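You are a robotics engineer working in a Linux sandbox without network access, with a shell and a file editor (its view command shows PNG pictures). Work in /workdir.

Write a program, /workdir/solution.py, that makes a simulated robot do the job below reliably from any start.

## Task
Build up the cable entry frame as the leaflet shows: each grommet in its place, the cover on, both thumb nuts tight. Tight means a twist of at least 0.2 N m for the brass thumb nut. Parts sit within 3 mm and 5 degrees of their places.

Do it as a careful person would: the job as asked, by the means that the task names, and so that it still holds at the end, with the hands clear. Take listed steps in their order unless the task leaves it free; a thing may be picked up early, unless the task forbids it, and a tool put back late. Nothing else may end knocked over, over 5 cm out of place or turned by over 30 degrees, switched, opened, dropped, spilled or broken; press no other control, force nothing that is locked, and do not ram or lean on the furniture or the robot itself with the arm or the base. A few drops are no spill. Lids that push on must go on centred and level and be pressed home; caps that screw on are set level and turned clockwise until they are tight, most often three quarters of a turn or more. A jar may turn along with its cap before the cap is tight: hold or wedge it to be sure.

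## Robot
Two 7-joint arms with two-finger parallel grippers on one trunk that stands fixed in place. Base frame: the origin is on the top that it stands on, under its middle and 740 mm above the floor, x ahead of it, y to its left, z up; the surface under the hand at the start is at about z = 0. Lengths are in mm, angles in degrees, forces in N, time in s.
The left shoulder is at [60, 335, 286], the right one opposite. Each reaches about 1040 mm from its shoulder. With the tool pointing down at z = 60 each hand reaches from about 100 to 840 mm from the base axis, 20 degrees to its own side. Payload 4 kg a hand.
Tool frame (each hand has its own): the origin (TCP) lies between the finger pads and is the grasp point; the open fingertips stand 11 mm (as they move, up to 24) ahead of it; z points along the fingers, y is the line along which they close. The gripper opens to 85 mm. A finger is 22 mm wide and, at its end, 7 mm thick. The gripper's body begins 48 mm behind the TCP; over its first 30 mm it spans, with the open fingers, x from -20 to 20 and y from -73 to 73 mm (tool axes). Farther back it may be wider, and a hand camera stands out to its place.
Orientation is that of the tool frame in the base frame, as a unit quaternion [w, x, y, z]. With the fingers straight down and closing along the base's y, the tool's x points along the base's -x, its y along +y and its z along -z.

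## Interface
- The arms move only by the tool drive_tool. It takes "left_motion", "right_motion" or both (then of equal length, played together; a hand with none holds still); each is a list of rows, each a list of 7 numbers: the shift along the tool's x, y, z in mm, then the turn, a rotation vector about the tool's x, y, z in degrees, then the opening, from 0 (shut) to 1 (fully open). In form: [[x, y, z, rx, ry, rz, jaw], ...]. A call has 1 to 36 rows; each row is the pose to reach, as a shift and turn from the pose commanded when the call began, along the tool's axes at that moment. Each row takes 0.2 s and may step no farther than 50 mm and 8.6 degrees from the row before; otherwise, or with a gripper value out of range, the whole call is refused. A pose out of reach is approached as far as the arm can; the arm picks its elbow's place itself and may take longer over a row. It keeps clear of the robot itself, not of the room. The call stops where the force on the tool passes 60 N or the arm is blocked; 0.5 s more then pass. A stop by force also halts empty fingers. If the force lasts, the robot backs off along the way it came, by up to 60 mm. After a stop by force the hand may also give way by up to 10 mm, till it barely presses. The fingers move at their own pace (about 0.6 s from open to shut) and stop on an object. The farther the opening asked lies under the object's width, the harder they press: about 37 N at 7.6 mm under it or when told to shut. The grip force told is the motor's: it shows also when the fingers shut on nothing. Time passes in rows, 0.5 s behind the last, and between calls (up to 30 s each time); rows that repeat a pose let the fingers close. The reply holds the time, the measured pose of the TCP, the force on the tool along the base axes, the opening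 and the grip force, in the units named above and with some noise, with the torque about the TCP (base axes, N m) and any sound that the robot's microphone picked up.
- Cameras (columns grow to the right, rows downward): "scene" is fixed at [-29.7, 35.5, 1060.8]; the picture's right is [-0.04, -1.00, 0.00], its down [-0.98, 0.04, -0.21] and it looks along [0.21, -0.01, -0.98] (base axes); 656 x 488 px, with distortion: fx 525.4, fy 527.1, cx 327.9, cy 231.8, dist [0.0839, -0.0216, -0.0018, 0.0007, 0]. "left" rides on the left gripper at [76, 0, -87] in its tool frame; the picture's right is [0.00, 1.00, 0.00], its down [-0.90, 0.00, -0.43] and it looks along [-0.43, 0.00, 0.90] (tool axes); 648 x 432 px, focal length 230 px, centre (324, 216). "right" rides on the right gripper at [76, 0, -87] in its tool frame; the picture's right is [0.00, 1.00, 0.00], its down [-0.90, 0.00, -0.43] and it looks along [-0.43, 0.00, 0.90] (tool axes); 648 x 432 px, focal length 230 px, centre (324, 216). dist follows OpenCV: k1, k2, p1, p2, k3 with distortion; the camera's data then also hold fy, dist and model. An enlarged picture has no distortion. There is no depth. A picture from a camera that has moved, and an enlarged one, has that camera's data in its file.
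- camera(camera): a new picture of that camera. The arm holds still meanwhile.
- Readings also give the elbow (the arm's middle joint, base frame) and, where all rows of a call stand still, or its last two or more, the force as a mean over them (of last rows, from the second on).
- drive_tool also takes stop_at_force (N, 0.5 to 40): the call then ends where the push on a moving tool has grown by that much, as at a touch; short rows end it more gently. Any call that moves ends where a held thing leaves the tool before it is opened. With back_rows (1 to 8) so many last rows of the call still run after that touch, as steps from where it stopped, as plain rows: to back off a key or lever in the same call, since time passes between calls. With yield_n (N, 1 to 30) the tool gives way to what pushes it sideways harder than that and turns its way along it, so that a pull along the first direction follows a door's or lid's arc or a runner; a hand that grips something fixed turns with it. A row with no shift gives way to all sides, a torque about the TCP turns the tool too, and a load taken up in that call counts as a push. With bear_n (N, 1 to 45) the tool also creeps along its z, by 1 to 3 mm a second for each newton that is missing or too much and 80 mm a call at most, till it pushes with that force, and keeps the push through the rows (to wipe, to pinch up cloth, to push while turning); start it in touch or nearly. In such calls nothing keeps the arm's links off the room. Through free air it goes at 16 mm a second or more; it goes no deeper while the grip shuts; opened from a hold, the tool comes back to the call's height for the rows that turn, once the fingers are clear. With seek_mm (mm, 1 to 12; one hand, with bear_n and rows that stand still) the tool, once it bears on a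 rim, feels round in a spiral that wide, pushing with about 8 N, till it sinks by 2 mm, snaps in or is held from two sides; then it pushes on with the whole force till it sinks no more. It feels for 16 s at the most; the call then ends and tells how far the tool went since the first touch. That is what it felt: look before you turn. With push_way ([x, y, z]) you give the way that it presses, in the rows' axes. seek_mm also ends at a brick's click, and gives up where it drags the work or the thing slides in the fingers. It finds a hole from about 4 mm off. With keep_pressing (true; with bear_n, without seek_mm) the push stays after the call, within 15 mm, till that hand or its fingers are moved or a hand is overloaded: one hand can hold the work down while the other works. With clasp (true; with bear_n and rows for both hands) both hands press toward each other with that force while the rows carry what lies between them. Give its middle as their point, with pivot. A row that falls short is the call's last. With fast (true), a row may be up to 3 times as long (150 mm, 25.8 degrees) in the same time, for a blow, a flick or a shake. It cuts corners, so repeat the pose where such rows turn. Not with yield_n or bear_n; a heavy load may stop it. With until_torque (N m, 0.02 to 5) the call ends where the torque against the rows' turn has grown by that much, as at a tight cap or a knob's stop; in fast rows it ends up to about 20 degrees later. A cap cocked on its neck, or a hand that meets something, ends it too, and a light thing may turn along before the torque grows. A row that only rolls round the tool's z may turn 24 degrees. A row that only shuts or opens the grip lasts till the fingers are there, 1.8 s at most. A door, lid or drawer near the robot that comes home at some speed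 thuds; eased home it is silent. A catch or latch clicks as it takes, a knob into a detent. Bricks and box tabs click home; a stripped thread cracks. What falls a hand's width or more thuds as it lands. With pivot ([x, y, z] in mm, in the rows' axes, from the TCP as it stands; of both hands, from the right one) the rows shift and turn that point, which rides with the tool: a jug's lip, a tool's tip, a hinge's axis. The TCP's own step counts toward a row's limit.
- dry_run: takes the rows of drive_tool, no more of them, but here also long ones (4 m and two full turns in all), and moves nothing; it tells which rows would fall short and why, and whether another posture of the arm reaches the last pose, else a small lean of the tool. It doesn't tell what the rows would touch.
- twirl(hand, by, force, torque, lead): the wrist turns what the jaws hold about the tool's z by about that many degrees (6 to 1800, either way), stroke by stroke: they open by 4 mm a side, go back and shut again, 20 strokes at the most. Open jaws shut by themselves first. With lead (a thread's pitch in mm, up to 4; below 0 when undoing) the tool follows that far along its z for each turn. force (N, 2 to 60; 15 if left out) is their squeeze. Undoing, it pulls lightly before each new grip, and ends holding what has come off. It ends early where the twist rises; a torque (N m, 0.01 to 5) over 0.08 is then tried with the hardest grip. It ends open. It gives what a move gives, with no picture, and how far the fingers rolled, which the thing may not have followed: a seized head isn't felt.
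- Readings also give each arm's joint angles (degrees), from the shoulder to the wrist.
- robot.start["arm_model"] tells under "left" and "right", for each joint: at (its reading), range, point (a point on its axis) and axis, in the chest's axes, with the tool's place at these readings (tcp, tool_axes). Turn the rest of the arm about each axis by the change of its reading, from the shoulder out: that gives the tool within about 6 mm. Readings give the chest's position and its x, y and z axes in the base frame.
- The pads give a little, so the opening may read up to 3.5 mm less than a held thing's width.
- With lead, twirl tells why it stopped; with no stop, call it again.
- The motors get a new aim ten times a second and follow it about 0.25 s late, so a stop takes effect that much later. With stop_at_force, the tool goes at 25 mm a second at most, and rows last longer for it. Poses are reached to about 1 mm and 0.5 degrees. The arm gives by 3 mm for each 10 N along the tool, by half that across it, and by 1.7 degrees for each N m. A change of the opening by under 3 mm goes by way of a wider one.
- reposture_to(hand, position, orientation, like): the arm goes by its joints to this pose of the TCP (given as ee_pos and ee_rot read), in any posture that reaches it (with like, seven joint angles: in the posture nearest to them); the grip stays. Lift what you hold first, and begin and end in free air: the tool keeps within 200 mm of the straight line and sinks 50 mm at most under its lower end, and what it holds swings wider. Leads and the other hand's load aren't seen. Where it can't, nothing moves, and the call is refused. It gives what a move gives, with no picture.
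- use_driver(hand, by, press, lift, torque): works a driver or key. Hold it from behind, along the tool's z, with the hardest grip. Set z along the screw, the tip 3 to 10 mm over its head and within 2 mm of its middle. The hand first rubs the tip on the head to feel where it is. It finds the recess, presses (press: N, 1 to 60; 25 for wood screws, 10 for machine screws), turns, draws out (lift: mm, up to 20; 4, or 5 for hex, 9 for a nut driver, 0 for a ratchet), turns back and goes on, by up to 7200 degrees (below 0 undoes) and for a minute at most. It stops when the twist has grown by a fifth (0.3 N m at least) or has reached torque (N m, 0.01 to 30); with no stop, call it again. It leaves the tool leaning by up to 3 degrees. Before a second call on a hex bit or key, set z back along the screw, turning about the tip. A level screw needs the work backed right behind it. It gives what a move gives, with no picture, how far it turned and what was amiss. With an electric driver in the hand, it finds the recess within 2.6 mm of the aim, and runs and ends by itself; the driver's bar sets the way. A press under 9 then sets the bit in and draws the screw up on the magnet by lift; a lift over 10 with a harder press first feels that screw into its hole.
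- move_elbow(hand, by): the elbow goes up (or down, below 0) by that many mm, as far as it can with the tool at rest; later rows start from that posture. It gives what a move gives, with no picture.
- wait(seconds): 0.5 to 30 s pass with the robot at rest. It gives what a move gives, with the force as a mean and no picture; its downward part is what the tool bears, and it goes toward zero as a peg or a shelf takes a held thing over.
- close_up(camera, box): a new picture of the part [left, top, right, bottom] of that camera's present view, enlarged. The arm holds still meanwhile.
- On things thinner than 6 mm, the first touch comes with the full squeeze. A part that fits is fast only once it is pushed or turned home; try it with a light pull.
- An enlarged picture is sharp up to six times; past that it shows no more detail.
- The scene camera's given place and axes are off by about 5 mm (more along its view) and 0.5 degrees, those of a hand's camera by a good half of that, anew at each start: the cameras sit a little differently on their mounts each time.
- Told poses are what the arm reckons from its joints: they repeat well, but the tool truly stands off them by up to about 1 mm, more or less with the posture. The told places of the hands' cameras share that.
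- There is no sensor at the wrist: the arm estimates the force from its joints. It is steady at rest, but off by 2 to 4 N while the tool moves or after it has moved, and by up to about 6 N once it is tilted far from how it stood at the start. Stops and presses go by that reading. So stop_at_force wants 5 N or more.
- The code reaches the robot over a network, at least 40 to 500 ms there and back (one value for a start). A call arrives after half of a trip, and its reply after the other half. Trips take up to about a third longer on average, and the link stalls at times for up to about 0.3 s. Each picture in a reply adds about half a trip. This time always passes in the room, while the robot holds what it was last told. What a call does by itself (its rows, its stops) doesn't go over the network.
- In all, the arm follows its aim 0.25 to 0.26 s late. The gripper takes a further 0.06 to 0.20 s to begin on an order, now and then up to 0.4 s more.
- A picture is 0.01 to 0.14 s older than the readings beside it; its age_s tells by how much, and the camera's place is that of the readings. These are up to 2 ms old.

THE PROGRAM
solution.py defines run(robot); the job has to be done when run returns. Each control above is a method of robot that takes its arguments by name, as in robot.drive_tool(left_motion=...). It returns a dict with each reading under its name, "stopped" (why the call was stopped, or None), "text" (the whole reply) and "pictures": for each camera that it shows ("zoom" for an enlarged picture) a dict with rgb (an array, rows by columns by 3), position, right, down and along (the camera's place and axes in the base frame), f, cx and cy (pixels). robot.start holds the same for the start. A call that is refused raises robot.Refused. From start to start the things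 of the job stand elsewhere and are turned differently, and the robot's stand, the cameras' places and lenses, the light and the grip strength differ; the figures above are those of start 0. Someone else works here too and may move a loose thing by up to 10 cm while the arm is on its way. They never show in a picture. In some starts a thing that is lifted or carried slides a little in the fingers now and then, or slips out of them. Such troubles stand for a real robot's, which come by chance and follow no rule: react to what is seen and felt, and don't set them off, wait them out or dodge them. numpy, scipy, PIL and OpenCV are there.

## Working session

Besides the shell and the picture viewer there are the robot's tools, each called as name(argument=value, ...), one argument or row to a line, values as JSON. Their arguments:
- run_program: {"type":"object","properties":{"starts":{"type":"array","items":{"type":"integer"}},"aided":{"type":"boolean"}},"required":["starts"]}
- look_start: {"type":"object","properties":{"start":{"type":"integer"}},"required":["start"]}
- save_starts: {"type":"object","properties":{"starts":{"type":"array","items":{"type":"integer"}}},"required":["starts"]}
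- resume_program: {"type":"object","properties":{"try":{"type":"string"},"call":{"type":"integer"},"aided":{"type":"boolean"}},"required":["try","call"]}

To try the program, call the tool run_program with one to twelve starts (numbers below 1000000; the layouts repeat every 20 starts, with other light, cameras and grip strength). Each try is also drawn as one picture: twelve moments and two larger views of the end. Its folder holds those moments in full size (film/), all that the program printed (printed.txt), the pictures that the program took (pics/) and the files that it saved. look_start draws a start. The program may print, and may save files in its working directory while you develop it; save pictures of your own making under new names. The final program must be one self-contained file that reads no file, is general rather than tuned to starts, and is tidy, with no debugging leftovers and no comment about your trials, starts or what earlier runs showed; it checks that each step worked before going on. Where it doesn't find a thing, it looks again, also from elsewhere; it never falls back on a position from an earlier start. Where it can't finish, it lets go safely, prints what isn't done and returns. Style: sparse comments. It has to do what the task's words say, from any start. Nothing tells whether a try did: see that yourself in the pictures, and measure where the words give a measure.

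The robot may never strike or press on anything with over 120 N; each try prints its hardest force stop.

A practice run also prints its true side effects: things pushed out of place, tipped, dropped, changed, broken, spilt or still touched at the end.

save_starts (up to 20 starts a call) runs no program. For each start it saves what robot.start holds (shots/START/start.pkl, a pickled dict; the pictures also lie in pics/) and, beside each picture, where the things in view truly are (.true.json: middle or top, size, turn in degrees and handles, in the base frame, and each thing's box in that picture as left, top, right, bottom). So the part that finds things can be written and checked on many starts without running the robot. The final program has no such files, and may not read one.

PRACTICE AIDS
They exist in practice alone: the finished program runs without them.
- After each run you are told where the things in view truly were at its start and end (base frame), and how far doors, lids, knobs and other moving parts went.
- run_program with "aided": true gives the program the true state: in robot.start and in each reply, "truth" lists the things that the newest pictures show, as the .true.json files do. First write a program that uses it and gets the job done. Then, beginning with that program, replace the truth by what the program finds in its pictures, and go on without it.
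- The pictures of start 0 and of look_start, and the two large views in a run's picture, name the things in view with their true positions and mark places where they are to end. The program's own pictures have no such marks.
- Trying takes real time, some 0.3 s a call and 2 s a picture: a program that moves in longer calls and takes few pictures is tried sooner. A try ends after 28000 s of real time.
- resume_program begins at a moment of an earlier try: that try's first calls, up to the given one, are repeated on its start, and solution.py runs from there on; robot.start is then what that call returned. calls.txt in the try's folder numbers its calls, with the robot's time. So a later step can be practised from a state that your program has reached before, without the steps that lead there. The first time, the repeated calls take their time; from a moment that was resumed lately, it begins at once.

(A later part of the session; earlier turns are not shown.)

```bash
cd /workdir && cat src/50_plan*
```

```text
# ---------------------------------------------------------------- planning grasps and ways

HOVER = 45.0
MARGINS = {LEAFLET: 8.0, WALL: 8.0, ARM_BASE: 12.0, TRUNK: 16.0}


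@dataclass(eq=False)
class Grasp:
    arm: Arm
    tool: np.ndarray
    width: float
    jaw: float
    direct: bool = False
    pull: np.ndarray = None


def closing_lines(part):
    """The (direction, width, way down, fit to go into the frame) of the ways to close on a part."""
    axes = part.pose[:3, :3].T
    if part.shape is NUT and abs(axes[2, 2]) > 0.7:
        return [(unit(np.cross(axes[2], at(yaw=yaw)[:3, 0])), 25.0, -axes[2] * np.sign(axes[2, 2]), axes[2, 2] > 0)
                for yaw in range(0, 360, 15)]
    if part.shape is NUT:
        across = unit(np.cross(axes[2], UP))
        return [(s * across, 25.0, -unit(np.cross(across, axes[2])), False) for s in (-1, 1)]
    top = np.abs(axes[:, 2]).argmax()
    return [(s * axes[k], 2 * part.shape.high[k], -axes[top] * np.sign(axes[top, 2]), (k, top) == (1, 2))
            for k in range(3) if k != top and part.shape.high[k] < 20 for s in (-1, 1)]


def grips(part):
    """The (cost, tool pose, width, opening on the way in, direct) of all grips on a part."""
    middle = apply(part.pose, (0, 0, 2.5 * (part.shape is NUT)))
    if part.shape is COVER and tilt_of(part.pose) > 70:
        middle[2] += 7  # Held high, it meets the bench before a finger does when it is tipped over.
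    low = max(0, 10 - middle[2] + part.corners[:, 2].min())
    asides = (0, -20, 20, -40, 40, -60, 60) if part.shape is COVER else (0, -5, 5)
    for y, width, down, fits in closing_lines(part):
        along = np.cross(y, down)
        for pitch in (0, 15, -15, 30, -30, 45, -45, 60, -60):
            z = Rotation.from_rotvec(pitch * y, degrees=True).apply(down)
            x = np.cross(y, z)
            # A leaning pad meets a low part with its lower corner.
            centre = middle + 1.5 * low * x[2] * x
            for (depth, shallow), (play, tight), aside in itertools.product(
                    ((5, 0), (2.5, 0.6), (0, 2.5), (-2, 7)), ((14, 0), (9, 1), (5, 3)), asides):
                T = np.eye(4)
                T[:3] = np.c_[x, y, z, centre + aside * along - (tip_depth(width) - depth) * z]
                cost = shallow + tight + abs(pitch) / 10 + 7 * abs(aside) / part.shape.high[0]
                yield cost, T, width, width + play, fits and not pitch and not aside


def upward_lines(part, tool):
    """The directions of a part that should point up when it is next set down."""
    if part.shape is NUT:
        across = unit(np.cross(UP, part.pose[:3, :3].T @ tool[:3, 1]))
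        return [across, -across] if part.pose[2, 2] < -0.7 else [UP]
    if part.shape is COVER and tilt_of(part.pose) > 45:
        return [unit(part.pose[2, :3] + s * 1.1 * UP) for s in (-1, 1)]
    return [UP, -UP]


def raised(part, line):
    """The part's orientation after the least turn that makes this direction of it point up."""
    now = part.pose[:3, :3] @ line
    angle = np.degrees(np.arccos(np.clip(now[2], -1, 1)))
    return pose(turn=angle * unit(np.cross(now, UP))) @ pose(-part.place) @ part.pose


def topples(T):
    return 20 < tilt_of(T) < 70


def lowest_point(tool, opening):
    corners = apply(tool, hand_shape(round(opening)).corners)
    return corners[corners[:, 2] < corners[:, 2].min() + 0.3].mean(axis=0)


def hidden(part, tool, things):
    """Whether the hand's camera fails to see a part from above a grasp."""
    eye = (at(z=HOVER) @ tool @ MOUNT)[:3, 3]
    return any(t.hides(eye, part.place[None])[0] for t in things)


def lifted(arm, tool, height):
    """A tool pose raised to a height, or as far as the arm can take it."""
    higher = (at(z=rise) @ tool for rise in np.arange(height - tool[2, 3], 0, -10))
    return next((T for T in higher if norm(arm.wrist(T)) < 715 and arm.bend(T) < 110), tool)


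class Scene:
    """What is known to stand on the bench, and the grasps and ways that it leaves free."""

    def __init__(self, arms):
        self.arms = arms
        self.body = [Thing(TRUNK, pose())] + [Thing(ARM_BASE, at(*arm.shoulder[:2])) for arm in arms]
        self.frame = self.leaflet = self.bench = None
        self.furniture, self.loose, self.fitted, self.failed = [], [], [], []

    def on_frame(self, seat):
        return seat.to(self.frame.pose @ seat.pose)

    def covered(self):
        return any(seat.shape is COVER for seat in self.fitted)

    def things(self, but=None):
        built = [self.frame, *map(self.on_frame, self.fitted)] if self.frame else []
        return [t for t in (*self.body, *self.furniture, *built, *self.loose) if t is not but]

    def room(self, tool, opening, things, load=None, most=10.0):
        """How far the hand, and a load posed in its frame, keep from the things."""
        movers = [Thing(hand_shape(round(opening)), tool), Thing(LENS, tool)]
        if min(m.corners[:, 2].min() for m in movers) < 1.5:
            return -1.0
        for mover in movers + ([load.to(tool @ load.pose)] if load else []):
            for thing in things:
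                margin = MARGINS.get(thing.shape, 0.0)
                most = min(most, thing.gap(mover, most + margin) - margin)
                if most < 0:
                    return most
        return most

    def allows(self, grasp, part):
        return self.room(grasp.tool, grasp.jaw, self.things(but=part)) > 0

    def strain(self, arm, tool):
        """A cost for how near a pose takes an arm to its limits, or to where it has failed."""
        span, wind, bend = norm(arm.wrist(tool)), abs(arm.wind(tool)), arm.bend(tool)
        if not 245 < span < 730 or wind > 155 or bend > 102 or tool[2, 2] > -0.45:
            return np.inf
        again = sum(a is arm and norm((T - tool)[:3, 3]) < 12 and angle_between(T, tool) < 12
                    for a, T in self.failed)
        stretch = max(0, 290 - span, span - 620) + max(0, wind - 100)
        return stretch / 15 + max(0, 12 - bend, bend - 90) / 3 + 15 * again

    def seatings(self, arm, load, seat, opening):
        """The tool poses that put a load into its seat, the easiest first."""
        target = self.on_frame(seat).pose
        flip = pose(turn=(0, 180, 0)) if load.pose[2, 2] > 0 and load.shape is not NUT else pose()
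        yaws = range(0, 360, 10 if load.shape is NUT else 180)
        tools = [target @ at(yaw=yaw) @ flip @ inv(load.pose) for yaw in yaws]
        tools = [T for T in tools if np.isfinite(self.strain(arm, T))]
        tools.sort(key=lambda T: abs(arm.wind(T) - NUT_START * (load.shape is NUT)) + 10 * self.strain(arm, T))
        around = self.body + self.furniture
        return [T for T in tools[:2] if tilt_of(T) < 12 and self.room(T, opening, around, most=1) > 0]

    def grasp(self, part, seat, active, direct, near=False, most=np.inf, things=None):
        """The best (cost, grasp) on a part, if under most; one that is not direct needs a place to set it down."""
        things = [t for t in things or self.things(but=part) if t.gap(part, 330) < 330]
        options = []
        for cost, tool, width, jaw, fits in grips(part):
            if (fits or not direct) and cost < most:
                cost += 0 if direct or self.rights(part, tool) else 25
                for arm in self.arms:
                    change = angle_between(arm.aim, tool) if arm is active else 200
                    extra = min(change, 20) / 3 + change / 100 if near else change / 100
                    options.append((cost + extra + self.strain(arm, tool), Grasp(arm, tool, width, jaw, direct)))
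        best, rooms = (most, None), {}
        for cost, g in sorted(options, key=lambda o: o[0]):
            if cost >= best[0]:
                break
            if id(g.tool) not in rooms:
                rooms[id(g.tool)] = min(self.room(g.tool, opening, things) for opening in (g.jaw, g.width))
            cost += max(0, 7 - rooms[id(g.tool)]) ** 2 / 5
            if rooms[id(g.tool)] > 1 and cost < best[0]:
                cost += 5 * hidden(part, g.tool, things)
                if direct:
                    tools = self.seatings(g.arm, part.to(inv(g.tool) @ part.pose), seat, g.width)
                    cost += min((self.strain(g.arm, T) for T in tools), default=np.inf) / 2
                best = min(best, (cost, g), key=lambda b: b[0])
        return best

    def drag(self, part, seat):
        """The best (cost, grasp) by which shut fingertips on a part's top can pull it to where it can be taken."""
        things, best = self.things(but=part), (np.inf, None)
        top = part.place + resting(part.shape, part.pose) * UP
        bench = ndimage.binary_fill_holes(self.bench).astype(np.uint8)
        for length, way in itertools.product((30, 55, 90), range(0, 360, 30)):
            pull = length * at(yaw=way)[:3, 0]
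            stops = [pose(share * pull) for share in np.linspace(0, 1, 5)]
            moved = [part.to(at(z=2) @ stop @ part.pose) for stop in stops[1:]]
            if min(t.gap(m) for t in things for m in moved) < -1.5:
                continue
            found = (best[0], None)
            for arm, (lean, out), yaw in itertools.product(self.arms, ((0, 0), (0, 5), (0, 10), (15, 4), (30, 4)),
                                                           range(0, 360, 90)):
                tool = at(yaw=way) @ pose(turn=(0, lean, 0)) @ at(yaw=yaw) @ DOWN
                tool[:3, 3] = top + out * unit(pull) - lowest_point(tool, 0)
                cost = 60 + (length + lean + out) / 10 + max(self.strain(arm, stop @ tool) for stop in stops)
                cost += 5 * (cost < found[0] and hidden(part, tool, things))
                if cost < found[0] and all(self.room(stop @ tool, 0, things) > 1.5 for stop in stops):
                    found = cost, Grasp(arm, tool, 0, 0, pull=pull)
            if found[1] and sample(bench, ((top + pull + 20 * unit(pull))[:2] - CORNER) / 2):
                best = found if self.grasp(moved[-1], seat, None, False, things=things, most=33)[1] else best
        return best

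    @staticmethod
    def rights(part, tool):
        """The orientations to which this grip can turn the part on its way to standing upright."""
        turns = [raised(part, line) for line in upward_lines(part, tool)]
        return [T for T in turns if (T @ inv(part.pose) @ tool)[2, 2] < -0.6]

    def set_downs(self, arm, load, seat):
        """Tool poses that put a load on a free part of the bench from where it can be taken again."""
        part = load.to(arm.tool @ load.pose)
        turns = self.rights(part, arm.tool) or [pose(-part.place) @ part.pose]
        free = 2 * ndimage.distance_transform_edt(self.bench).astype(np.float32)
        cells = np.argwhere(free[::12, ::12] > 28) * 12
        places = CORNER + 2 * cells[:, ::-1]
        costs = (norm(places - part.place[:2]) + norm(places - self.frame.place[:2])) / 8
        costs += np.maximum(0, 190 - places[:, 0]) / 2 - np.minimum(free[tuple(cells.T)], 55)
        things, awkward = self.things(), []
        for place in places[np.argsort(costs)[:120]]:
            options = [at(*place, resting(part.shape, turn), yaw) @ turn for turn in turns for yaw in range(0, 360, 20)]
            options = [T for T in options if self.strain(arm, T @ inv(load.pose)) < 3
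                       and sample(free, (part.to(T).corners[:, :2] - CORNER) / 2).min() > 12]
            options.sort(key=lambda T: self.strain(arm, T @ inv(load.pose)) + angle_between(part.pose, T) / 100)
            for T in options[:5]:
                tool, upright = T @ inv(load.pose), tilt_of(T) < 20 and (T[2, 2] > 0 or part.shape is not NUT)
                tool[2, 3] += np.clip(3 - lowest_point(tool, arm.opening + 9)[2], 0, 10)
                if min(t.gap(part.to(T)) for t in things) <= 20 or self.room(tool, arm.opening + 9, things) < 10:
                    continue
                most = 6 if upright else 14
                if topples(T) or len(awkward) > 60 or self.grasp(part.to(T), seat, arm, upright, most=most)[1]:
                    yield tool
                    break
                awkward.append(tool)
        yield from awkward

    def ways(self, arm, goal, opening, load):
        """Lists of poses that lead up, across and down to a goal, the best first."""
        here, things, rated = arm.aim, self.things(), []
        low = max(here[2, 3], goal[2, 3])
        middle = (here[:3, 3] + goal[:3, 3]) / 2
        for height, detour in itertools.product([low] + [z for z in (100, 150, 200, 260, 330) if z > low + 10],
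                                                (None, 330, 260, 400)):
            ends = [lifted(arm, T, height) for T in (here, goal)]
            if detour:
                winds = [arm.wind(T) for T in ends]
                via = np.r_[detour, middle[1], height]
                ends.insert(1, hand_pose(via, arm.easy_yaw(via) + np.mean(winds)))
            length = 2 * height + sum(norm((a - b)[:3, 3]) for a, b in zip(ends, ends[1:])) + 60 * bool(detour)
            rated.append((length, ends))
        queue = [(length, k, False, ends) for k, (length, ends) in enumerate(rated)]
        heapq.heapify(queue)
        while queue:
            cost, k, checked, ends = heapq.heappop(queue)
            if checked:
                yield ends + [goal]
                continue
            room = 20.0
            for T in arm.path(ends[1:], 20, start=ends[0]):
                room = self.room(T, opening, things, load, room) if room > 0.5 else room
            if room > 0.5:
                heapq.heappush(queue, (cost + (20 - room) ** 2 * 2, k, True, ends))
```

```bash
cd /workdir && cat src/60_job*
```

```text
# ---------------------------------------------------------------- the job

STRIPS = ((300, 450, 150), (370, 400, 100), (240, 440, 130))
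NUT_LANDING = 5.7
TIGHT = 0.2


def name_of(part):
    return part.kind + " grommet" * (part.shape is GROMMET)


def sits_in(part, seat):
    """Whether a grommet or the cover is in its seat, or a nut on its stud."""
    off = inv(seat.pose) @ part.pose
    if part.shape is NUT:
        return norm(off[:2, 3]) < 3 and off[2, 3] < NUT_LANDING + 4 and off[2, 2] > 0.95
    return norm(off[:2, 3]) < 2 and off[2, 3] < 3.5 and np.abs(off.diagonal()).min() > 0.996


class Job:
    def __init__(self, robot):
        self.robot = robot
        self.arms = [Arm(robot, "left"), Arm(robot, "right")]
        self.scene = Scene(self.arms)
        self.active = self.load = self.source = None
        self.steps, self.doubts, self.sightings, self.astray = [], [], [], set()
        self.width, self.viewpoint, self.unsure = 0.0, 0, True

    # ------------------------------------------------------------ moving about

    def travel(self, arm, goal, jaw=None, then=None):
        """Takes a hand to a pose by a free way, if there is one and it can go on from there."""
        if self.active and self.active is not arm:
            self.park(self.active)
        self.active = arm
        if arm.flipped() and not self.load:
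            arm.unwind()
        for _ in range(2):
            for way in itertools.islice(self.scene.ways(arm, goal, max(arm.opening, jaw or 0), self.load), 5):
                if arm.reaches(way if then is None else way + [then]):
                    arm.check(arm.go(*way, jaw=jaw, step=30 if self.load else 45))
                    return True
            if not arm.unwind():
                break
        return False

    def park(self, arm):
        arm.unwind()
        places = [(x, arm.side * y, 330) for x, y in ((300, 520), (350, 450))]
        if not any(self.travel(arm, hand_pose(place, arm.side * 90), 85) for place in places):
            raise Trouble(f"the {arm.name} hand finds no way to its rest")
        self.active = None

    def regard(self, points, stands, margin=10.0):
        """Pictures of the points, each from the next of the tool poses that an arm can take."""
        for stand in stands:
            for arm in sorted(self.arms, key=lambda a: self.scene.strain(a, stand) + (a is not self.active)):
                if np.isfinite(self.scene.strain(arm, stand)) and self.travel(arm, stand, 85):
                    yield arm.look(points, margin)
                    break

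    # ------------------------------------------------------------ looking round

    def calibrate(self, arm):
        found = []
        for x in (300, 360, 240):
            self.travel(arm, hand_pose((x, arm.side * 450, 330), arm.side * 90))
            views = []
            for jaw in (34, 85):
                arm.go(jaw=jaw)
                views.insert(0, arm.look(apply(arm.tool, pads_shape(arm.opening).corners), 3))
            found.append(find_mount(views))
            if found[-1][0] > 0.7:
                break
        support, mount = best_of(found)
        arm.mount = mount if support > 0.5 else arm.mount

    def survey(self):
        """Looks over the whole bench and takes stock of all that lies on it."""
        scene, views = self.scene, []
        x, outer, inner = STRIPS[self.viewpoint % len(STRIPS)]
        first, second = sorted(self.arms, key=lambda a: a is not self.active)
        for arm, y in ((first, inner), (first, outer), (second, outer), (second, inner)):
            if self.travel(arm, hand_pose((x, arm.side * y, 330), arm.side * 90), 85):
                views += [arm.look(grid(165, 170, step=165) + (middle, arm.side * y, 0), 2) for middle in (165, 475)]
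        bench = bare_bench(views) if views else np.zeros(1, bool)
        if not bench.any():
            raise Trouble("the bench is not seen")
        far, field = cells_of(bench)[:, 0].max() - 35, edge_field(views, 9)
        scene.frame = scene.frame or next(iter(find_frame(views, field)), None)
        scene.leaflet = next(iter(find_leaflet(views, far)), scene.leaflet)
        if not scene.frame or not scene.leaflet:
            self.viewpoint += 1
            raise Trouble("the frame or the leaflet is not seen")
        scene.bench, scene.loose = bench, []
        scene.furniture = [scene.leaflet, Thing(WALL, at(max(far, scene.leaflet.corners[:, 0].max())))]
        scene.furniture += find_trays(views, field, scene.things())
        if not scene.covered():
            scene.loose += sorted(find_covers(views, field, scene.things()), key=self.distrust)[:1]
        scene.loose += find_parts(views, bench, scene.things())

    def frame_views(self, height):
        """Pictures of the frame from the side that should bear the mark."""
        frame = self.scene.frame
        stands = [hand_pose(apply(frame.pose, (0, -ahead * height, height)), yaw_of(frame.pose) + 90 + turn)
                  for ahead, turn in ((0.22, 0), (0.22, 30), (0.22, -30), (0.03, 0), (0.03, 40), (0.03, -40))]
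        corners = [(x, -10, z) for x in (-88, 88) for z in (20, 107)]
        return itertools.islice(self.regard(apply(frame.pose, corners), stands, height / 8), 2)

    def find_mark(self):
        for _ in range(2):
            for view in self.frame_views(160):
                support, frame = best_of(refine([view], FRAME, self.scene.frame.pose @ at(x), (2, 2, 1, 0.2, 0.2, 1),
                                                reaches=(3, 2, 1.2, 0.7, 0.5)) for x in (0, -4, 4, -8, 8))
                if support > 0.45:
                    self.scene.frame = frame
                if shows_mark(view, self.scene.frame):
                    return
            self.scene.frame.pose = self.scene.frame.pose @ at(yaw=180)
        raise Trouble("the orange mark is not seen on the frame")

    def distrust(self, part):
        doubts = sum(part.kind == kind and norm(part.place - place) < 15 for kind, place in self.doubts)
        return 30 * doubts + 400 * max(0, 0.55 - part.support)

    def missing(self):
        """The kinds of which fewer parts are surely seen than are still needed."""
        seen = Counter(part.kind for part in self.scene.loose if self.distrust(part) < 10)
        return Counter(seat.kind for seat in self.open_seats()) - seen

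    def search_frame(self):
        """Looks in the frame and on it for parts that are missing or have slipped from the fingers."""
        scene, kinds = self.scene, self.missing() | Counter(self.astray)
        for view in self.frame_views(240):
            self.measure_frame(view, [])
            seats = [scene.on_frame(seat) for seat in self.open_seats()]
            scene.loose += find_strays(view, scene.frame, seats, kinds, scene.things())
            kinds = self.missing()
            if not kinds:
                break

    def read_leaflet(self):
        leaflet = self.scene.leaflet
        stands = [hand_pose(apply(leaflet.pose, (x, y, 330)), yaw)
                  for x, y in ((-30, -270), (-30, -220), (40, -250)) for yaw in (90, -90)]
        for view in self.regard(apply(leaflet.pose @ SHEET, grid(85, 55, step=5) + DRAWN_CELLS.mean(axis=0)), stands):
            rows = read_drawing(view, leaflet)
            if rows:
                return rows
        raise Trouble("the leaflet cannot be read")

    def prepare(self):
        self.find_mark()
        self.sightings = [self.scene.frame.pose]
        rows = self.read_leaflet()
        print("The leaflet shows, from the mark on: bottom row", *rows[0], "- top row", *rows[1])
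        self.steps = [[Thing(GROMMET, at((c - 2) * PITCH, 0, FLOOR + (r + 0.5) * ROW), kind)
                       for c, kind in enumerate(row)] for r, row in enumerate(rows)]
        self.steps.append([Thing(COVER, at(z=POST_TOP + 6.5), "cover")])
        self.steps.append([Thing(NUT, at(x, 0, POST_TOP + 20.5), "nut") for x in (-STUD_X, STUD_X)])

    # ------------------------------------------------------------ taking a part

    def plan(self, part, seat, near=False):
        direct = self.scene.grasp(part, seat, self.active, True, near)
        if direct[0] < 12:
            return direct
        cost, grasp = self.scene.grasp(part, seat, self.active, False, near)
        best = min(direct, (cost + 12, grasp), key=lambda p: p[0])
        return best if best[1] or part.place[2] > FLOOR else self.scene.drag(part, seat)

    def choose(self):
        """The part to take next and its seat: first what lies on the frame, then sure parts that are easy to take."""
        scene, seats = self.scene, self.next_seats()
        strays = [(seat not in seats, norm(scene.on_frame(seat).place - part.place), part, seat)
                  for part in scene.loose if part.place[2] > FLOOR
                  for seat in self.open_seats() if seat.kind == part.kind]
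        if strays:
            return min(strays, key=lambda s: s[:2])[2:]
        options = [(self.distrust(part) + norm(part.place - self.active.aim[:3, 3]) / 300, part, seat)
                   for seat in seats for part in scene.loose if part.kind == seat.kind]
        if not options or min(self.distrust(o[1]) for o in options) > 10 and self.viewpoint < len(STRIPS):
            self.viewpoint += 1
            raise Trouble("nothing is seen of: " + ", ".join(map(name_of, seats)))
        best = (np.inf, None, None)
        for cost, part, seat in sorted(options, key=lambda o: o[0]):
            if cost + 2 < best[0]:
                best = min(best, (cost + self.plan(part, seat)[0], part, seat), key=lambda b: b[0])
        if best[1] is None:
            self.viewpoint += 1
            raise Trouble("there is no room to take: " + ", ".join(map(name_of, seats)))
        return best[1:]

    def look_again(self, arm, part):
        def likely(fits):
            return [f for f in fits if f[1] and view.shows(f[1], others) and self.scene.frame.gap(f[1]) > -3.5]

        view, others = arm.look(part.corners, 16), self.scene.things(but=part)
        if not view.shows(part, others):
            return
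        ground, found = floor_under(part.place, others), []
        floor = max(ground, part.corners[:, 2].min())
        ways_to_lie = [(level, (0,)) for level in (ground, floor, ground + 7, ground + 14)] + [(floor, (12, 24))]
        for k, (level, leans) in enumerate(ways_to_lie):
            support, seen = recognise(view, part.shape, part.place, level, others, leans)
            found += likely([(support - 0.01 * k, seen)])
            if best_of(found)[0] > 0.78:
                break
        else:
            starts = search(view, part.shape, [part.pose], grid(6, 6, 9), 0.8, view.screens(others, part.corners))
            found += likely(weigh(*refine([view], part.shape, T, (3, 3, 2, 4, 4, 8), others), ground) for T in starts)
        support, seen = best_of(found)
        if support < 0.56:
            self.doubts.append((part.kind, part.place))
            raise Trouble(f"the {name_of(part)} is not where it was seen")
        part.pose, part.support = seen.pose, 1.0
        for tray in others:
            if tray.shape is TRAY and tray.gap(part) < 12:
                support, seen = refine([view], TRAY, tray.pose, (2, 2, 0.3, 0.1, 0.1, 0.5), [part], (3, 2, 1.2, 0.7))
                tray.pose = seen.pose if support > 0.4 else tray.pose

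    def close_in(self, part, seat):
        """Brings a hand over a part and returns the grasp that suits it as seen from there."""
        looks = 0
        for _ in range(12):
            grasp = self.plan(part, seat, looks > 0)[1]
            if not grasp:
                break
            arm, above = grasp.arm, at(z=HOVER) @ grasp.tool
            off = inv(arm.aim) @ above
            if looks and arm is self.active and norm(off[:3, 3]) < 12 and norm(turn_of(off)) < 20:
                if arm.reaches([above, grasp.tool]):
                    return grasp
            elif self.travel(arm, above, grasp.jaw, grasp.tool):
                before, looks = part.place, looks + 1
                self.look_again(arm, part)
                # Views that keep disagreeing a little must not send the hands to and fro for ever.
                grasp.tool = pose(part.place - before) @ grasp.tool
                if looks > 3 and norm(part.place - before) < 6 and self.scene.allows(grasp, part):
                    return grasp
                continue
            self.scene.failed.append((arm, grasp.tool))
        self.doubts.append((part.kind, part.place))
        raise Trouble(f"no hand gets at the {name_of(part)}")

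    def holds(self):
        return self.load is not None and self.width - 4.5 < self.active.opening < self.width + 3

    def held(self):
        return self.load.to(self.active.tool @ self.load.pose)

    def take(self, grasp, part):
        arm = grasp.arm
        arm.check(arm.go(at(z=HOVER - 10) @ grasp.tool, jaw=grasp.jaw))
        if not arm.go(grasp.tool, stop_at_force=10):
            self.scene.failed.append((arm, grasp.tool))
            arm.check(False)
        arm.go(jaw=grasp.width - 9)
        self.load, self.width, self.source = part.to(inv(arm.tool) @ part.pose), grasp.width, arm.tool
        if not self.holds():
            raise Trouble(f"the fingers missed the {name_of(part)}")
        self.scene.loose.remove(part)
        self.astray.add(part.kind)
        rise = max(HOVER, POST_TOP + 25 - part.place[2]) if part.gap(self.scene.frame) < 3 else HOVER
        arm.check(arm.go(at(z=rise) @ arm.aim, step=20))

    def drag_out(self, grasp):
        arm = grasp.arm
        arm.check(arm.go(at(z=15) @ grasp.tool, jaw=0))
        arm.go(at(z=-4) @ grasp.tool, stop_at_force=6)
        arm.go(pose(grasp.pull) @ arm.aim, step=3, bear_n=8, push_way=(-arm.aim[2, :3]).tolist())
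        arm.check(arm.go(at(z=HOVER) @ arm.tool))
        self.unsure = True

    def measure_load(self, view):
        held = self.load.to(view.tool @ self.load.pose)
        support, seen = in_hand(view, held)
        if not self.holds():
            raise Trouble(f"the {name_of(held)} is no longer held")
        if support > 0.35:
            self.load = held.to(inv(view.tool) @ seen.pose)

    def release(self, rise=HOVER):
        arm, self.load = self.active, None
        arm.go(jaw=min(85, arm.opening + 9))
        back = arm.aim @ at(z=-15)
        arm.check(arm.go(back, lifted(arm, back, back[2, 3] + rise - 15), step=30))

    def put_down(self):
        """Sets the load on a free spot, upright if the grip allows, so that it can be taken anew."""
        arm, seat = self.active, next(s for s in self.open_seats() if s.shape is self.load.shape)
        self.measure_load(arm.look(self.held().corners, 14))
        for tool in itertools.chain(itertools.islice(self.scene.set_downs(arm, self.load, seat), 10), [self.source]):
            if self.travel(arm, at(z=25) @ tool, then=tool):
                arm.go(at(z=-4) @ tool, stop_at_force=8)
                if self.holds() and arm.tool[2, 3] - tool[2, 3] > 3:
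                    self.measure_load(arm.look(self.held().corners, 14))
                    if self.held().corners[:, 2].min() > 4:
                        continue
                self.scene.loose.append(self.held())
                self.astray.discard(self.load.kind)
                self.unsure |= topples(self.held().pose)
                return self.release()
        raise Trouble(f"there is no free spot for the {name_of(self.load)}")

    # ------------------------------------------------------------ fitting a part

    def measure_frame(self, view, screens):
        """Places the frame as this picture shows it, near where it has mostly been seen."""
        scene, usual = self.scene, np.median(self.sightings, axis=0)
        scene.frame = Thing(FRAME, pose(usual[:3, 3], turn_of(usual)))
        screens = screens + [scene.on_frame(seat) for seat in scene.fitted if seat.shape is not COVER]
        shape, starts = (COVERED_FRAME, (0,)) if scene.covered() else (FRAME, (0, -3, 3))
        found = [refine([view], shape, scene.frame.pose @ at(x), (1.2, 1.2, 0.6, 0.1, 0.1, 0.15), screens)
                 for x in starts]
        weight = 0.003 * min(10, len(self.sightings))
        support, seen = best_of((s - weight * norm(t.place - scene.frame.place) ** 2, t) for s, t in found)
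        if support > 0.4:
            scene.frame = scene.frame.to(seen.pose)
            self.sightings.append(seen.pose)

    def insert(self, seat):
        """Lowers the load into its seat; tells whether it got there."""
        arm, scene, shape = self.active, self.scene, seat.shape
        entry = (POST_TOP if shape is GROMMET else STUD_TOP) + shape.high[2] - seat.place[2]
        landing = NUT_LANDING if shape is NUT else 0.0
        aside = 30 * scene.frame.pose[:3, 1] * (shape is COVER)
        for push in (12, 18, 25):
            tools = scene.seatings(arm, self.load, seat, self.width)
            if not any(self.travel(arm, pose(aside + (entry + 25) * UP) @ T, then=T) for T in tools):
                scene.failed += [(arm, T) for T in tools]
                return False
            near = apply(scene.frame.pose, grid(30, 10, 20, 10) + (seat.place[0], 0, seat.place[2] + entry - 20))
            view = arm.look(np.r_[self.held().corners, near], 6)
            self.measure_load(view)
            self.measure_frame(view, [self.load.to(view.tool @ self.load.pose)])
            tools = scene.seatings(arm, self.load, seat, self.width)
            tools = [T for T in tools if angle_between(arm.aim, T) < 25]
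            if not tools:
                return False
            arm.check(arm.go(at(z=entry + 12) @ tools[0], step=30, stop_at_force=10))
            arm.check(arm.settle(at(z=entry + 3) @ tools[0], 0.8 if shape is GROMMET else 0.4, stop_at_force=10))
            arm.go(at(z=landing - 3) @ tools[0], stop_at_force=8 if shape is NUT else push)
            arm.check(self.holds())
            short = self.held().place[2] - scene.on_frame(seat).place[2] - landing
            if short < 2.5 and self.start_thread() if shape is NUT else short < 2.2:
                return True
            arm.check(arm.go(at(z=tools[0][2, 3] + entry + 15 - arm.aim[2, 3]) @ arm.aim, step=20))
        return False

    def start_thread(self):
        """Turns the held nut onto its stud and tries it with a light pull."""
        arm = self.active
        centre, start = self.held().place, arm.tool
        turns = np.linspace(0, 2 * NUT_START, 33)
        arm.follow([at(*centre - (1.2 + turn / 360) * UP, -turn) @ pose(-centre) @ start for turn in turns])
        low = arm.tool
        arm.go(at(z=5) @ low)
        arm.check(self.holds())
        return arm.tool[2, 3] - low[2, 3] < 2.5

    def stroke_start(self, arm, seat):
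        place = self.scene.on_frame(seat).place + (tip_depth(25) - 3.5) * UP
        return hand_pose(place, arm.easy_yaw(place) + NUT_START)

    def reach_for_nut(self, nut, seat):
        """Brings open fingers round a nut that already sits on its stud."""
        for arm in sorted(self.arms, key=lambda a: self.scene.strain(a, self.stroke_start(a, seat))):
            if self.travel(arm, at(z=HOVER) @ self.stroke_start(arm, seat), 40, self.stroke_start(arm, seat)):
                self.measure_frame(arm.look(nut.corners, 40), [nut])
                return arm.check(arm.go(self.stroke_start(arm, seat), stop_at_force=10))
        raise Trouble("no hand gets at the nut on its stud")

    def tighten(self, seat):
        """Runs the nut down till it has twice both stopped a stroke and stood up to a slow twist."""
        arm, self.load, proofs = self.active, None, 0
        for _ in range(30):
            arm.go(jaw=36)
            arm.check(arm.roll(arm.wind(arm.aim) - NUT_START, arm.aim))
            arm.check(arm.settle(self.stroke_start(arm, seat), 0.6))
            arm.go(jaw=0)
            if arm.opening < 20:
                raise Trouble("the nut is not on its stud")
            if not arm.roll(2 * NUT_START, at(z=-0.8) @ arm.aim, until_torque=TIGHT):
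                proofs += arm.resists(1.1 * TIGHT)
            if proofs == 2:
                return
        raise Trouble("the nut does not come tight")

    def check_seat(self, seat):
        scene = self.scene
        target = scene.on_frame(seat)
        view = self.active.look(np.r_[target.corners, target.corners + 20 * UP], 14)
        self.measure_frame(view, [target])
        support, seen = over_seat(view, scene.on_frame(seat), scene.things())
        if support < 0.5 or seen.place[2] - scene.on_frame(seat).place[2] > 3.5:
            raise Trouble(f"the {name_of(seat)} is not seen in its seat")

    def fit_next(self):
        part, seat = self.choose()
        if seat in self.next_seats() and sits_in(part, self.scene.on_frame(seat)):
            if seat.shape is NUT:
                self.reach_for_nut(part, seat)
            self.scene.loose.remove(part)
        else:
            grasp = self.close_in(part, seat)
            if grasp.pull is not None:
                return self.drag_out(grasp)
            self.take(grasp, part)
            if not grasp.direct or seat not in self.next_seats():
                return self.put_down()
            if not self.insert(seat):
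                raise Trouble(f"the {name_of(seat)} does not go into its seat")
        if seat.shape is NUT:
            self.tighten(seat)
        if seat.shape is NUT or self.load:
            self.release(max(HOVER, STUD_TOP - seat.place[2] + 10))
            self.check_seat(seat)
        self.scene.fitted.append(seat)
        self.astray.discard(seat.kind)

    # ------------------------------------------------------------ the whole of it

    def clear_hand(self):
        if self.holds():
            self.put_down()
        elif self.active and self.active.tool[2, 3] < 250:
            self.release(HOVER + 20)
        self.load = None

    def open_seats(self):
        return [seat for step in self.steps for seat in step if seat not in self.scene.fitted]

    def next_seats(self):
        """The open seats of the first step that is not complete."""
        left = self.open_seats()
        return [seat for step in self.steps if left[0] in step for seat in step if seat in left]

    def work(self):
        for arm in self.arms:
            self.calibrate(arm)
        setbacks = 0
        for _ in range(60):
            try:
                if self.unsure:
                    self.clear_hand()
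                    self.survey()
                    if self.missing() or self.astray:
                        self.search_frame()
                    self.unsure = False
                if not self.steps:
                    self.prepare()
                if not self.open_seats():
                    return
                self.fit_next()
            except (Trouble, self.robot.Refused) as trouble:
                print("Looking again:", trouble)
                self.unsure, setbacks = True, setbacks + 1
                if setbacks > 15:
                    return

    def finish(self):
        try:
            self.clear_hand()
            if self.active:
                self.park(self.active)
        except (Trouble, self.robot.Refused) as trouble:
            print("The hands are not clear:", trouble)
        missing = [name_of(seat) for seat in self.open_seats()]
        if not self.steps:
            print("Not done: nothing is fitted.")
        elif missing:
            print("Not done, still to be fitted:", ", ".join(missing))
        else:
            print("Done: all grommets are in place, the cover is on and both nuts are tight.")


def run(robot):
    job = Job(robot)
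    try:
        job.work()
    except (Trouble, robot.Refused) as trouble:
        print("Giving up:", trouble)
    job.finish()
```

```bash
cd /workdir && cat runs/026_start94/printed.txt | head -30; grep -n "Looking again\|Trouble\|FAILED" runs/026_start94/log.txt | head -20 | cut -c1-200; echo; cat runs/026_start88/printed.txt | head -20; grep -n "FAILED" runs/026_start88/log.txt | head | cut -c1-200
```

```text
The leaflet shows, from the mark on: bottom row grey blue black grey red - top row green red grey blue black
Looking again: the black grommet is not where it was seen
Looking again: the right hand stopped: stopped in row 1 (right hand): the held thing left the tool; the commanded pose is now the measured one
Looking again: the red grommet is not where it was seen
Looking again: nothing is seen of: red grommet
Looking again: nothing is seen of: red grommet
Looking again: nothing is seen of: red grommet
Done: all grommets are in place, the cover is on and both nuts are tight.
t 1398 cpu 482 looks 127 mem 328
88:  96.1    52   = follow left 3 [[ 260.8 -161.6   75.1] h90.4 [-0.1  1.1]] err[-0.1 -0.   5.8] F[-0.1, 1.3, 0.6] Tz0.19 o20.0 g27.0 q[62, 44, -10, 87, 9, 48, 15] FAILED stopped in row 3 (left hand):
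122: 112.2    63 PRINT Looking again: the black grommet is not where it was seen
216: 208.0   108   = follow right 19 [[371.4 235.4  76.6] h-84.2 [-0.1 -0.1]] err[111.  318.9 -58. ] F[0.3, 0.9, 1.4] Tz-0.01 o10.8 g0.1 q[48, 63, -36, 54, 34, 72, 18] FAILED stopped in row 1 (right h
217: 208.0   108 PRINT Looking again: the right hand stopped: stopped in row 1 (right hand): the held thing left the tool; the commanded pose is now the measured one
342: 327.5   176   = follow right 3 [[ 260.2 -135.2   68.5] h-89.6 [0.2 0.2]] err[-0.1  0.6  3.6] F[-0.1, 1.0, -0.4] Tz0.03 o20.0 g27.3 q[17, 28, -36, 135, 39, 26, 6] FAILED stopped in row 3 (right ha
372: 349.8   181   = follow right 2 [[ 342.5 -212.8   33.9] h-166.7 [0.  0.1]] err[-0.6  0.4  5. ] F[-0.3, -0.2, 0.6] Tz-0.07 o25.2 g29.8 q[13, 32, -12, 132, 23, 17, -32] FAILED stopped in row 2 (righ
400: 371.6   182   = follow right 3 [[ 260.5 -109.7   63.3] h-89.2 [0.  0.3]] err[0.3 0.1 3.8] F[-0.3, 1.7, -1.0] Tz-0.07 o20.0 g27.2 q[20, 31, -37, 132, 41, 28, 1] FAILED stopped in row 3 (right hand
477: 419.9   190   = follow right 2 [[ 260.5 -133.9   92.4] h-89.5 [-0.3  0. ]] err[0.1 0.5 3.9] F[0.7, 1.0, 0.0] Tz0.03 o20.0 g28.7 q[11, 26, -43, 133, 33, 32, 11] FAILED stopped in row 2 (right hand
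514: 444.2   194   = follow right 2 [[ 260.6 -108.7   91.5] h-89.4 [-0.2 -0.2]] err[0.1 0.5 4.1] F[1.1, 0.9, 0.9] Tz0.07 o20.0 g28.6 q[16, 28, -42, 130, 33, 34, 8] FAILED stopped in row 2 (right hand)
546: 475.7   200   = follow left 2 [[ 170.5 -156.6   37.2] h138.6 [ 0.  15.2]] err[-0.4 -0.6  4.7] F[-1.3, 0.9, 0.7] Tz0.01 o20.0 g29.4 q[76, 41, -11, 108, 43, 26, -81] FAILED stopped in row 2 (left h
625: 542.9   234 PRINT Looking again: the red grommet is not where it was seen
675: 621.2   284 PRINT Looking again: nothing is seen of: red grommet
726: 700.1   340 PRINT Looking again: nothing is seen of: red grommet
776: 777.7   391 PRINT Looking again: nothing is seen of: red grommet
842: 886.9   440   = follow left 2 [[ 166.9 -185.2   25. ] h165.8 [ 0.1 45. ]] err[ 0.3 -0.6  3.9] F[-1.8, 2.0, 0.8] Tz-0.06 o25.2 g29.1 q[100, 55, -4, 101, 71, 52, -148] FAILED stopped in row 2 (left
944: 970.6   448   = follow right 2 [[260.5 -34.5 130.2] h10.4 [-0.1 -0.6]] err[0.5 0.5 3.9] F[-0.6, 1.4, -1.0] Tz0.01 o25.2 g31.0 q[32, 25, -32, 118, 20, 43, 114] FAILED stopped in row 2 (right hand)
994:1074.4   448   = follow right 12 [[261.5 -35.7 116.7] h139.0 [-0.2 -0.4]] err[ 1.5 -0.6 -1.6] F[2.5, 0.0, -0.3] Tz-0.27 o25.2 g35.6 q[104, 40, 74, 121, -48, 57, -44] FAILED stopped in row 12 (righ
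1002:1097.1   448   = follow right 12 [[259.2 -35.1 119.5] h12.2 [ 0.1 -0.1]] err[-0.5 -0.   0.8] F[-0.2, 0.9, -0.1] Tz-0.08 o25.6 g35.9 q[7, 60, -89, 118, 64, 76, 71] FAILED stopped in row 2 (right h
1046:1199.3   480   = follow left 2 [[ 169.4 -211.    33.2] h-3.7 [  0.6 -14.6]] err[0.2 0.5 4.5] F[-1.8, 1.8, 0.8] Tz0.04 o25.2 g29.3 q[67, 56, -36, 85, 54, 59, 60] FAILED stopped in row 2 (left hand
1121:1342.4   482   = follow left 12 [[ 259.3 -185.7  119.3] h23.7 [-0.8 -0.4]] err[-1.  -0.2 -0.1] F[-2.2, -0.1, 0.3] Tz-0.12 o25.2 g35.9 q[52, 46, -31, 79, 26, 60, 68] FAILED stopped in row 11 (left

The leaflet shows, from the mark on: bottom row grey blue black grey red - top row green red grey blue black
Looking again: nothing is seen of: grey grommet
Done: all grommets are in place, the cover is on and both nuts are tight.
t 861 cpu 83 looks 62 mem 322
374: 285.3    48   = follow left 2 [[309.4  90.9  86.7] h90.0 [ 0.1 -0.1]] err[-0.4  0.1  3.5] F[1.6, 1.7, 1.9] Tz0.1 o20.0 g18.0 q[-2, 50, -72, 121, 60, 58, -14] FAILED stopped in row 2 (left hand): 
510: 409.7    80   = follow left 2 [[310.  114.  128.1] h-110.5 [-0.   0.2]] err[0.  0.1 3.5] F[0.4, 0.7, 1.6] Tz0.06 o25.9 g20.0 q[17, 22, -31, 122, 18, 40, -129] FAILED stopped in row 2 (left hand):
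559: 518.6    80   = follow left 12 [[309.9 114.6 117.1] h10.4 [-0.1 -0.3]] err[-0.3  0.2 -1.2] F[0.9, 0.1, -0.7] Tz-0.03 o25.3 g22.7 q[-7, 42, -73, 122, 52, 56, 74] FAILED stopped in row 12 (left han
565: 540.1    80   = follow left 12 [[310.2 115.2 117.3] h-113.7 [-0.2 -0. ]] err[-0.2  0.6 -1.7] F[0.2, 1.7, -0.6] Tz0.05 o25.3 g22.4 q[93, 42, 81, 125, -51, 59, -50] FAILED stopped in row 3 (left ha
599: 577.8    82   = follow left 2 [[310.  -35.4 126.3] h-130.2 [ 0.2 -1.4]] err[ 0.2 -0.5  3.5] F[0.3, 1.4, -0.2] Tz0.08 o25.3 g18.5 q[97, 48, 72, 105, -52, 68, -57] FAILED stopped in row 2 (left han
648: 694.2    83   = follow left 12 [[309.3 -35.5 117.6] h11.9 [-0.1  0. ]] err[-0.4  0.1 -1.2] F[0.9, -0.1, -1.2] Tz-0.07 o25.3 g22.6 q[19, 47, -60, 102, 47, 60, 71] FAILED stopped in row 12 (left ha
656: 720.0    83   = follow left 12 [[309.6 -35.  116.9] h115.5 [-0.3  0.1]] err[ 0.2  0.6 -1.7] F[2.5, -0.5, -1.6] Tz0.03 o25.6 g22.6 q[46, 32, -14, 103, 11, 46, -1] FAILED stopped in row 8 (left han
662: 733.9    83   = follow left 12 [[309.3 -35.6 118.6] h-149.6 [0.1 0.1]] err[-0.4 -0.  -0.2] F[2.9, 1.1, 0.1] Tz-0.04 o25.3 g22.9 q[82, 35, 40, 104, -28, 51, -59] FAILED stopped in row 3 (left hand
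668: 746.1    83   = follow left 12 [[310.2 -35.  118.6] h-125.5 [-0.1  0.1]] err[ 0.8  0.8 -0. ] F[4.7, -1.5, -1.7] Tz-0.08 o25.6 g22.7 q[95, 44, 64, 104, -46, 62, -68] FAILED stopped in row 3 (left 
675: 758.6    83   = follow left 12 [[309.7 -35.9 119. ] h-124.5 [ 0.2 -0.1]] err[ 0.3 -0.3  0.6] F[1.2, 0.0, -1.6] Tz0.01 o25.6 g22.4 q[89, 39, 52, 105, -37, 55, -76] FAILED stopped in row 2 (left ha
```

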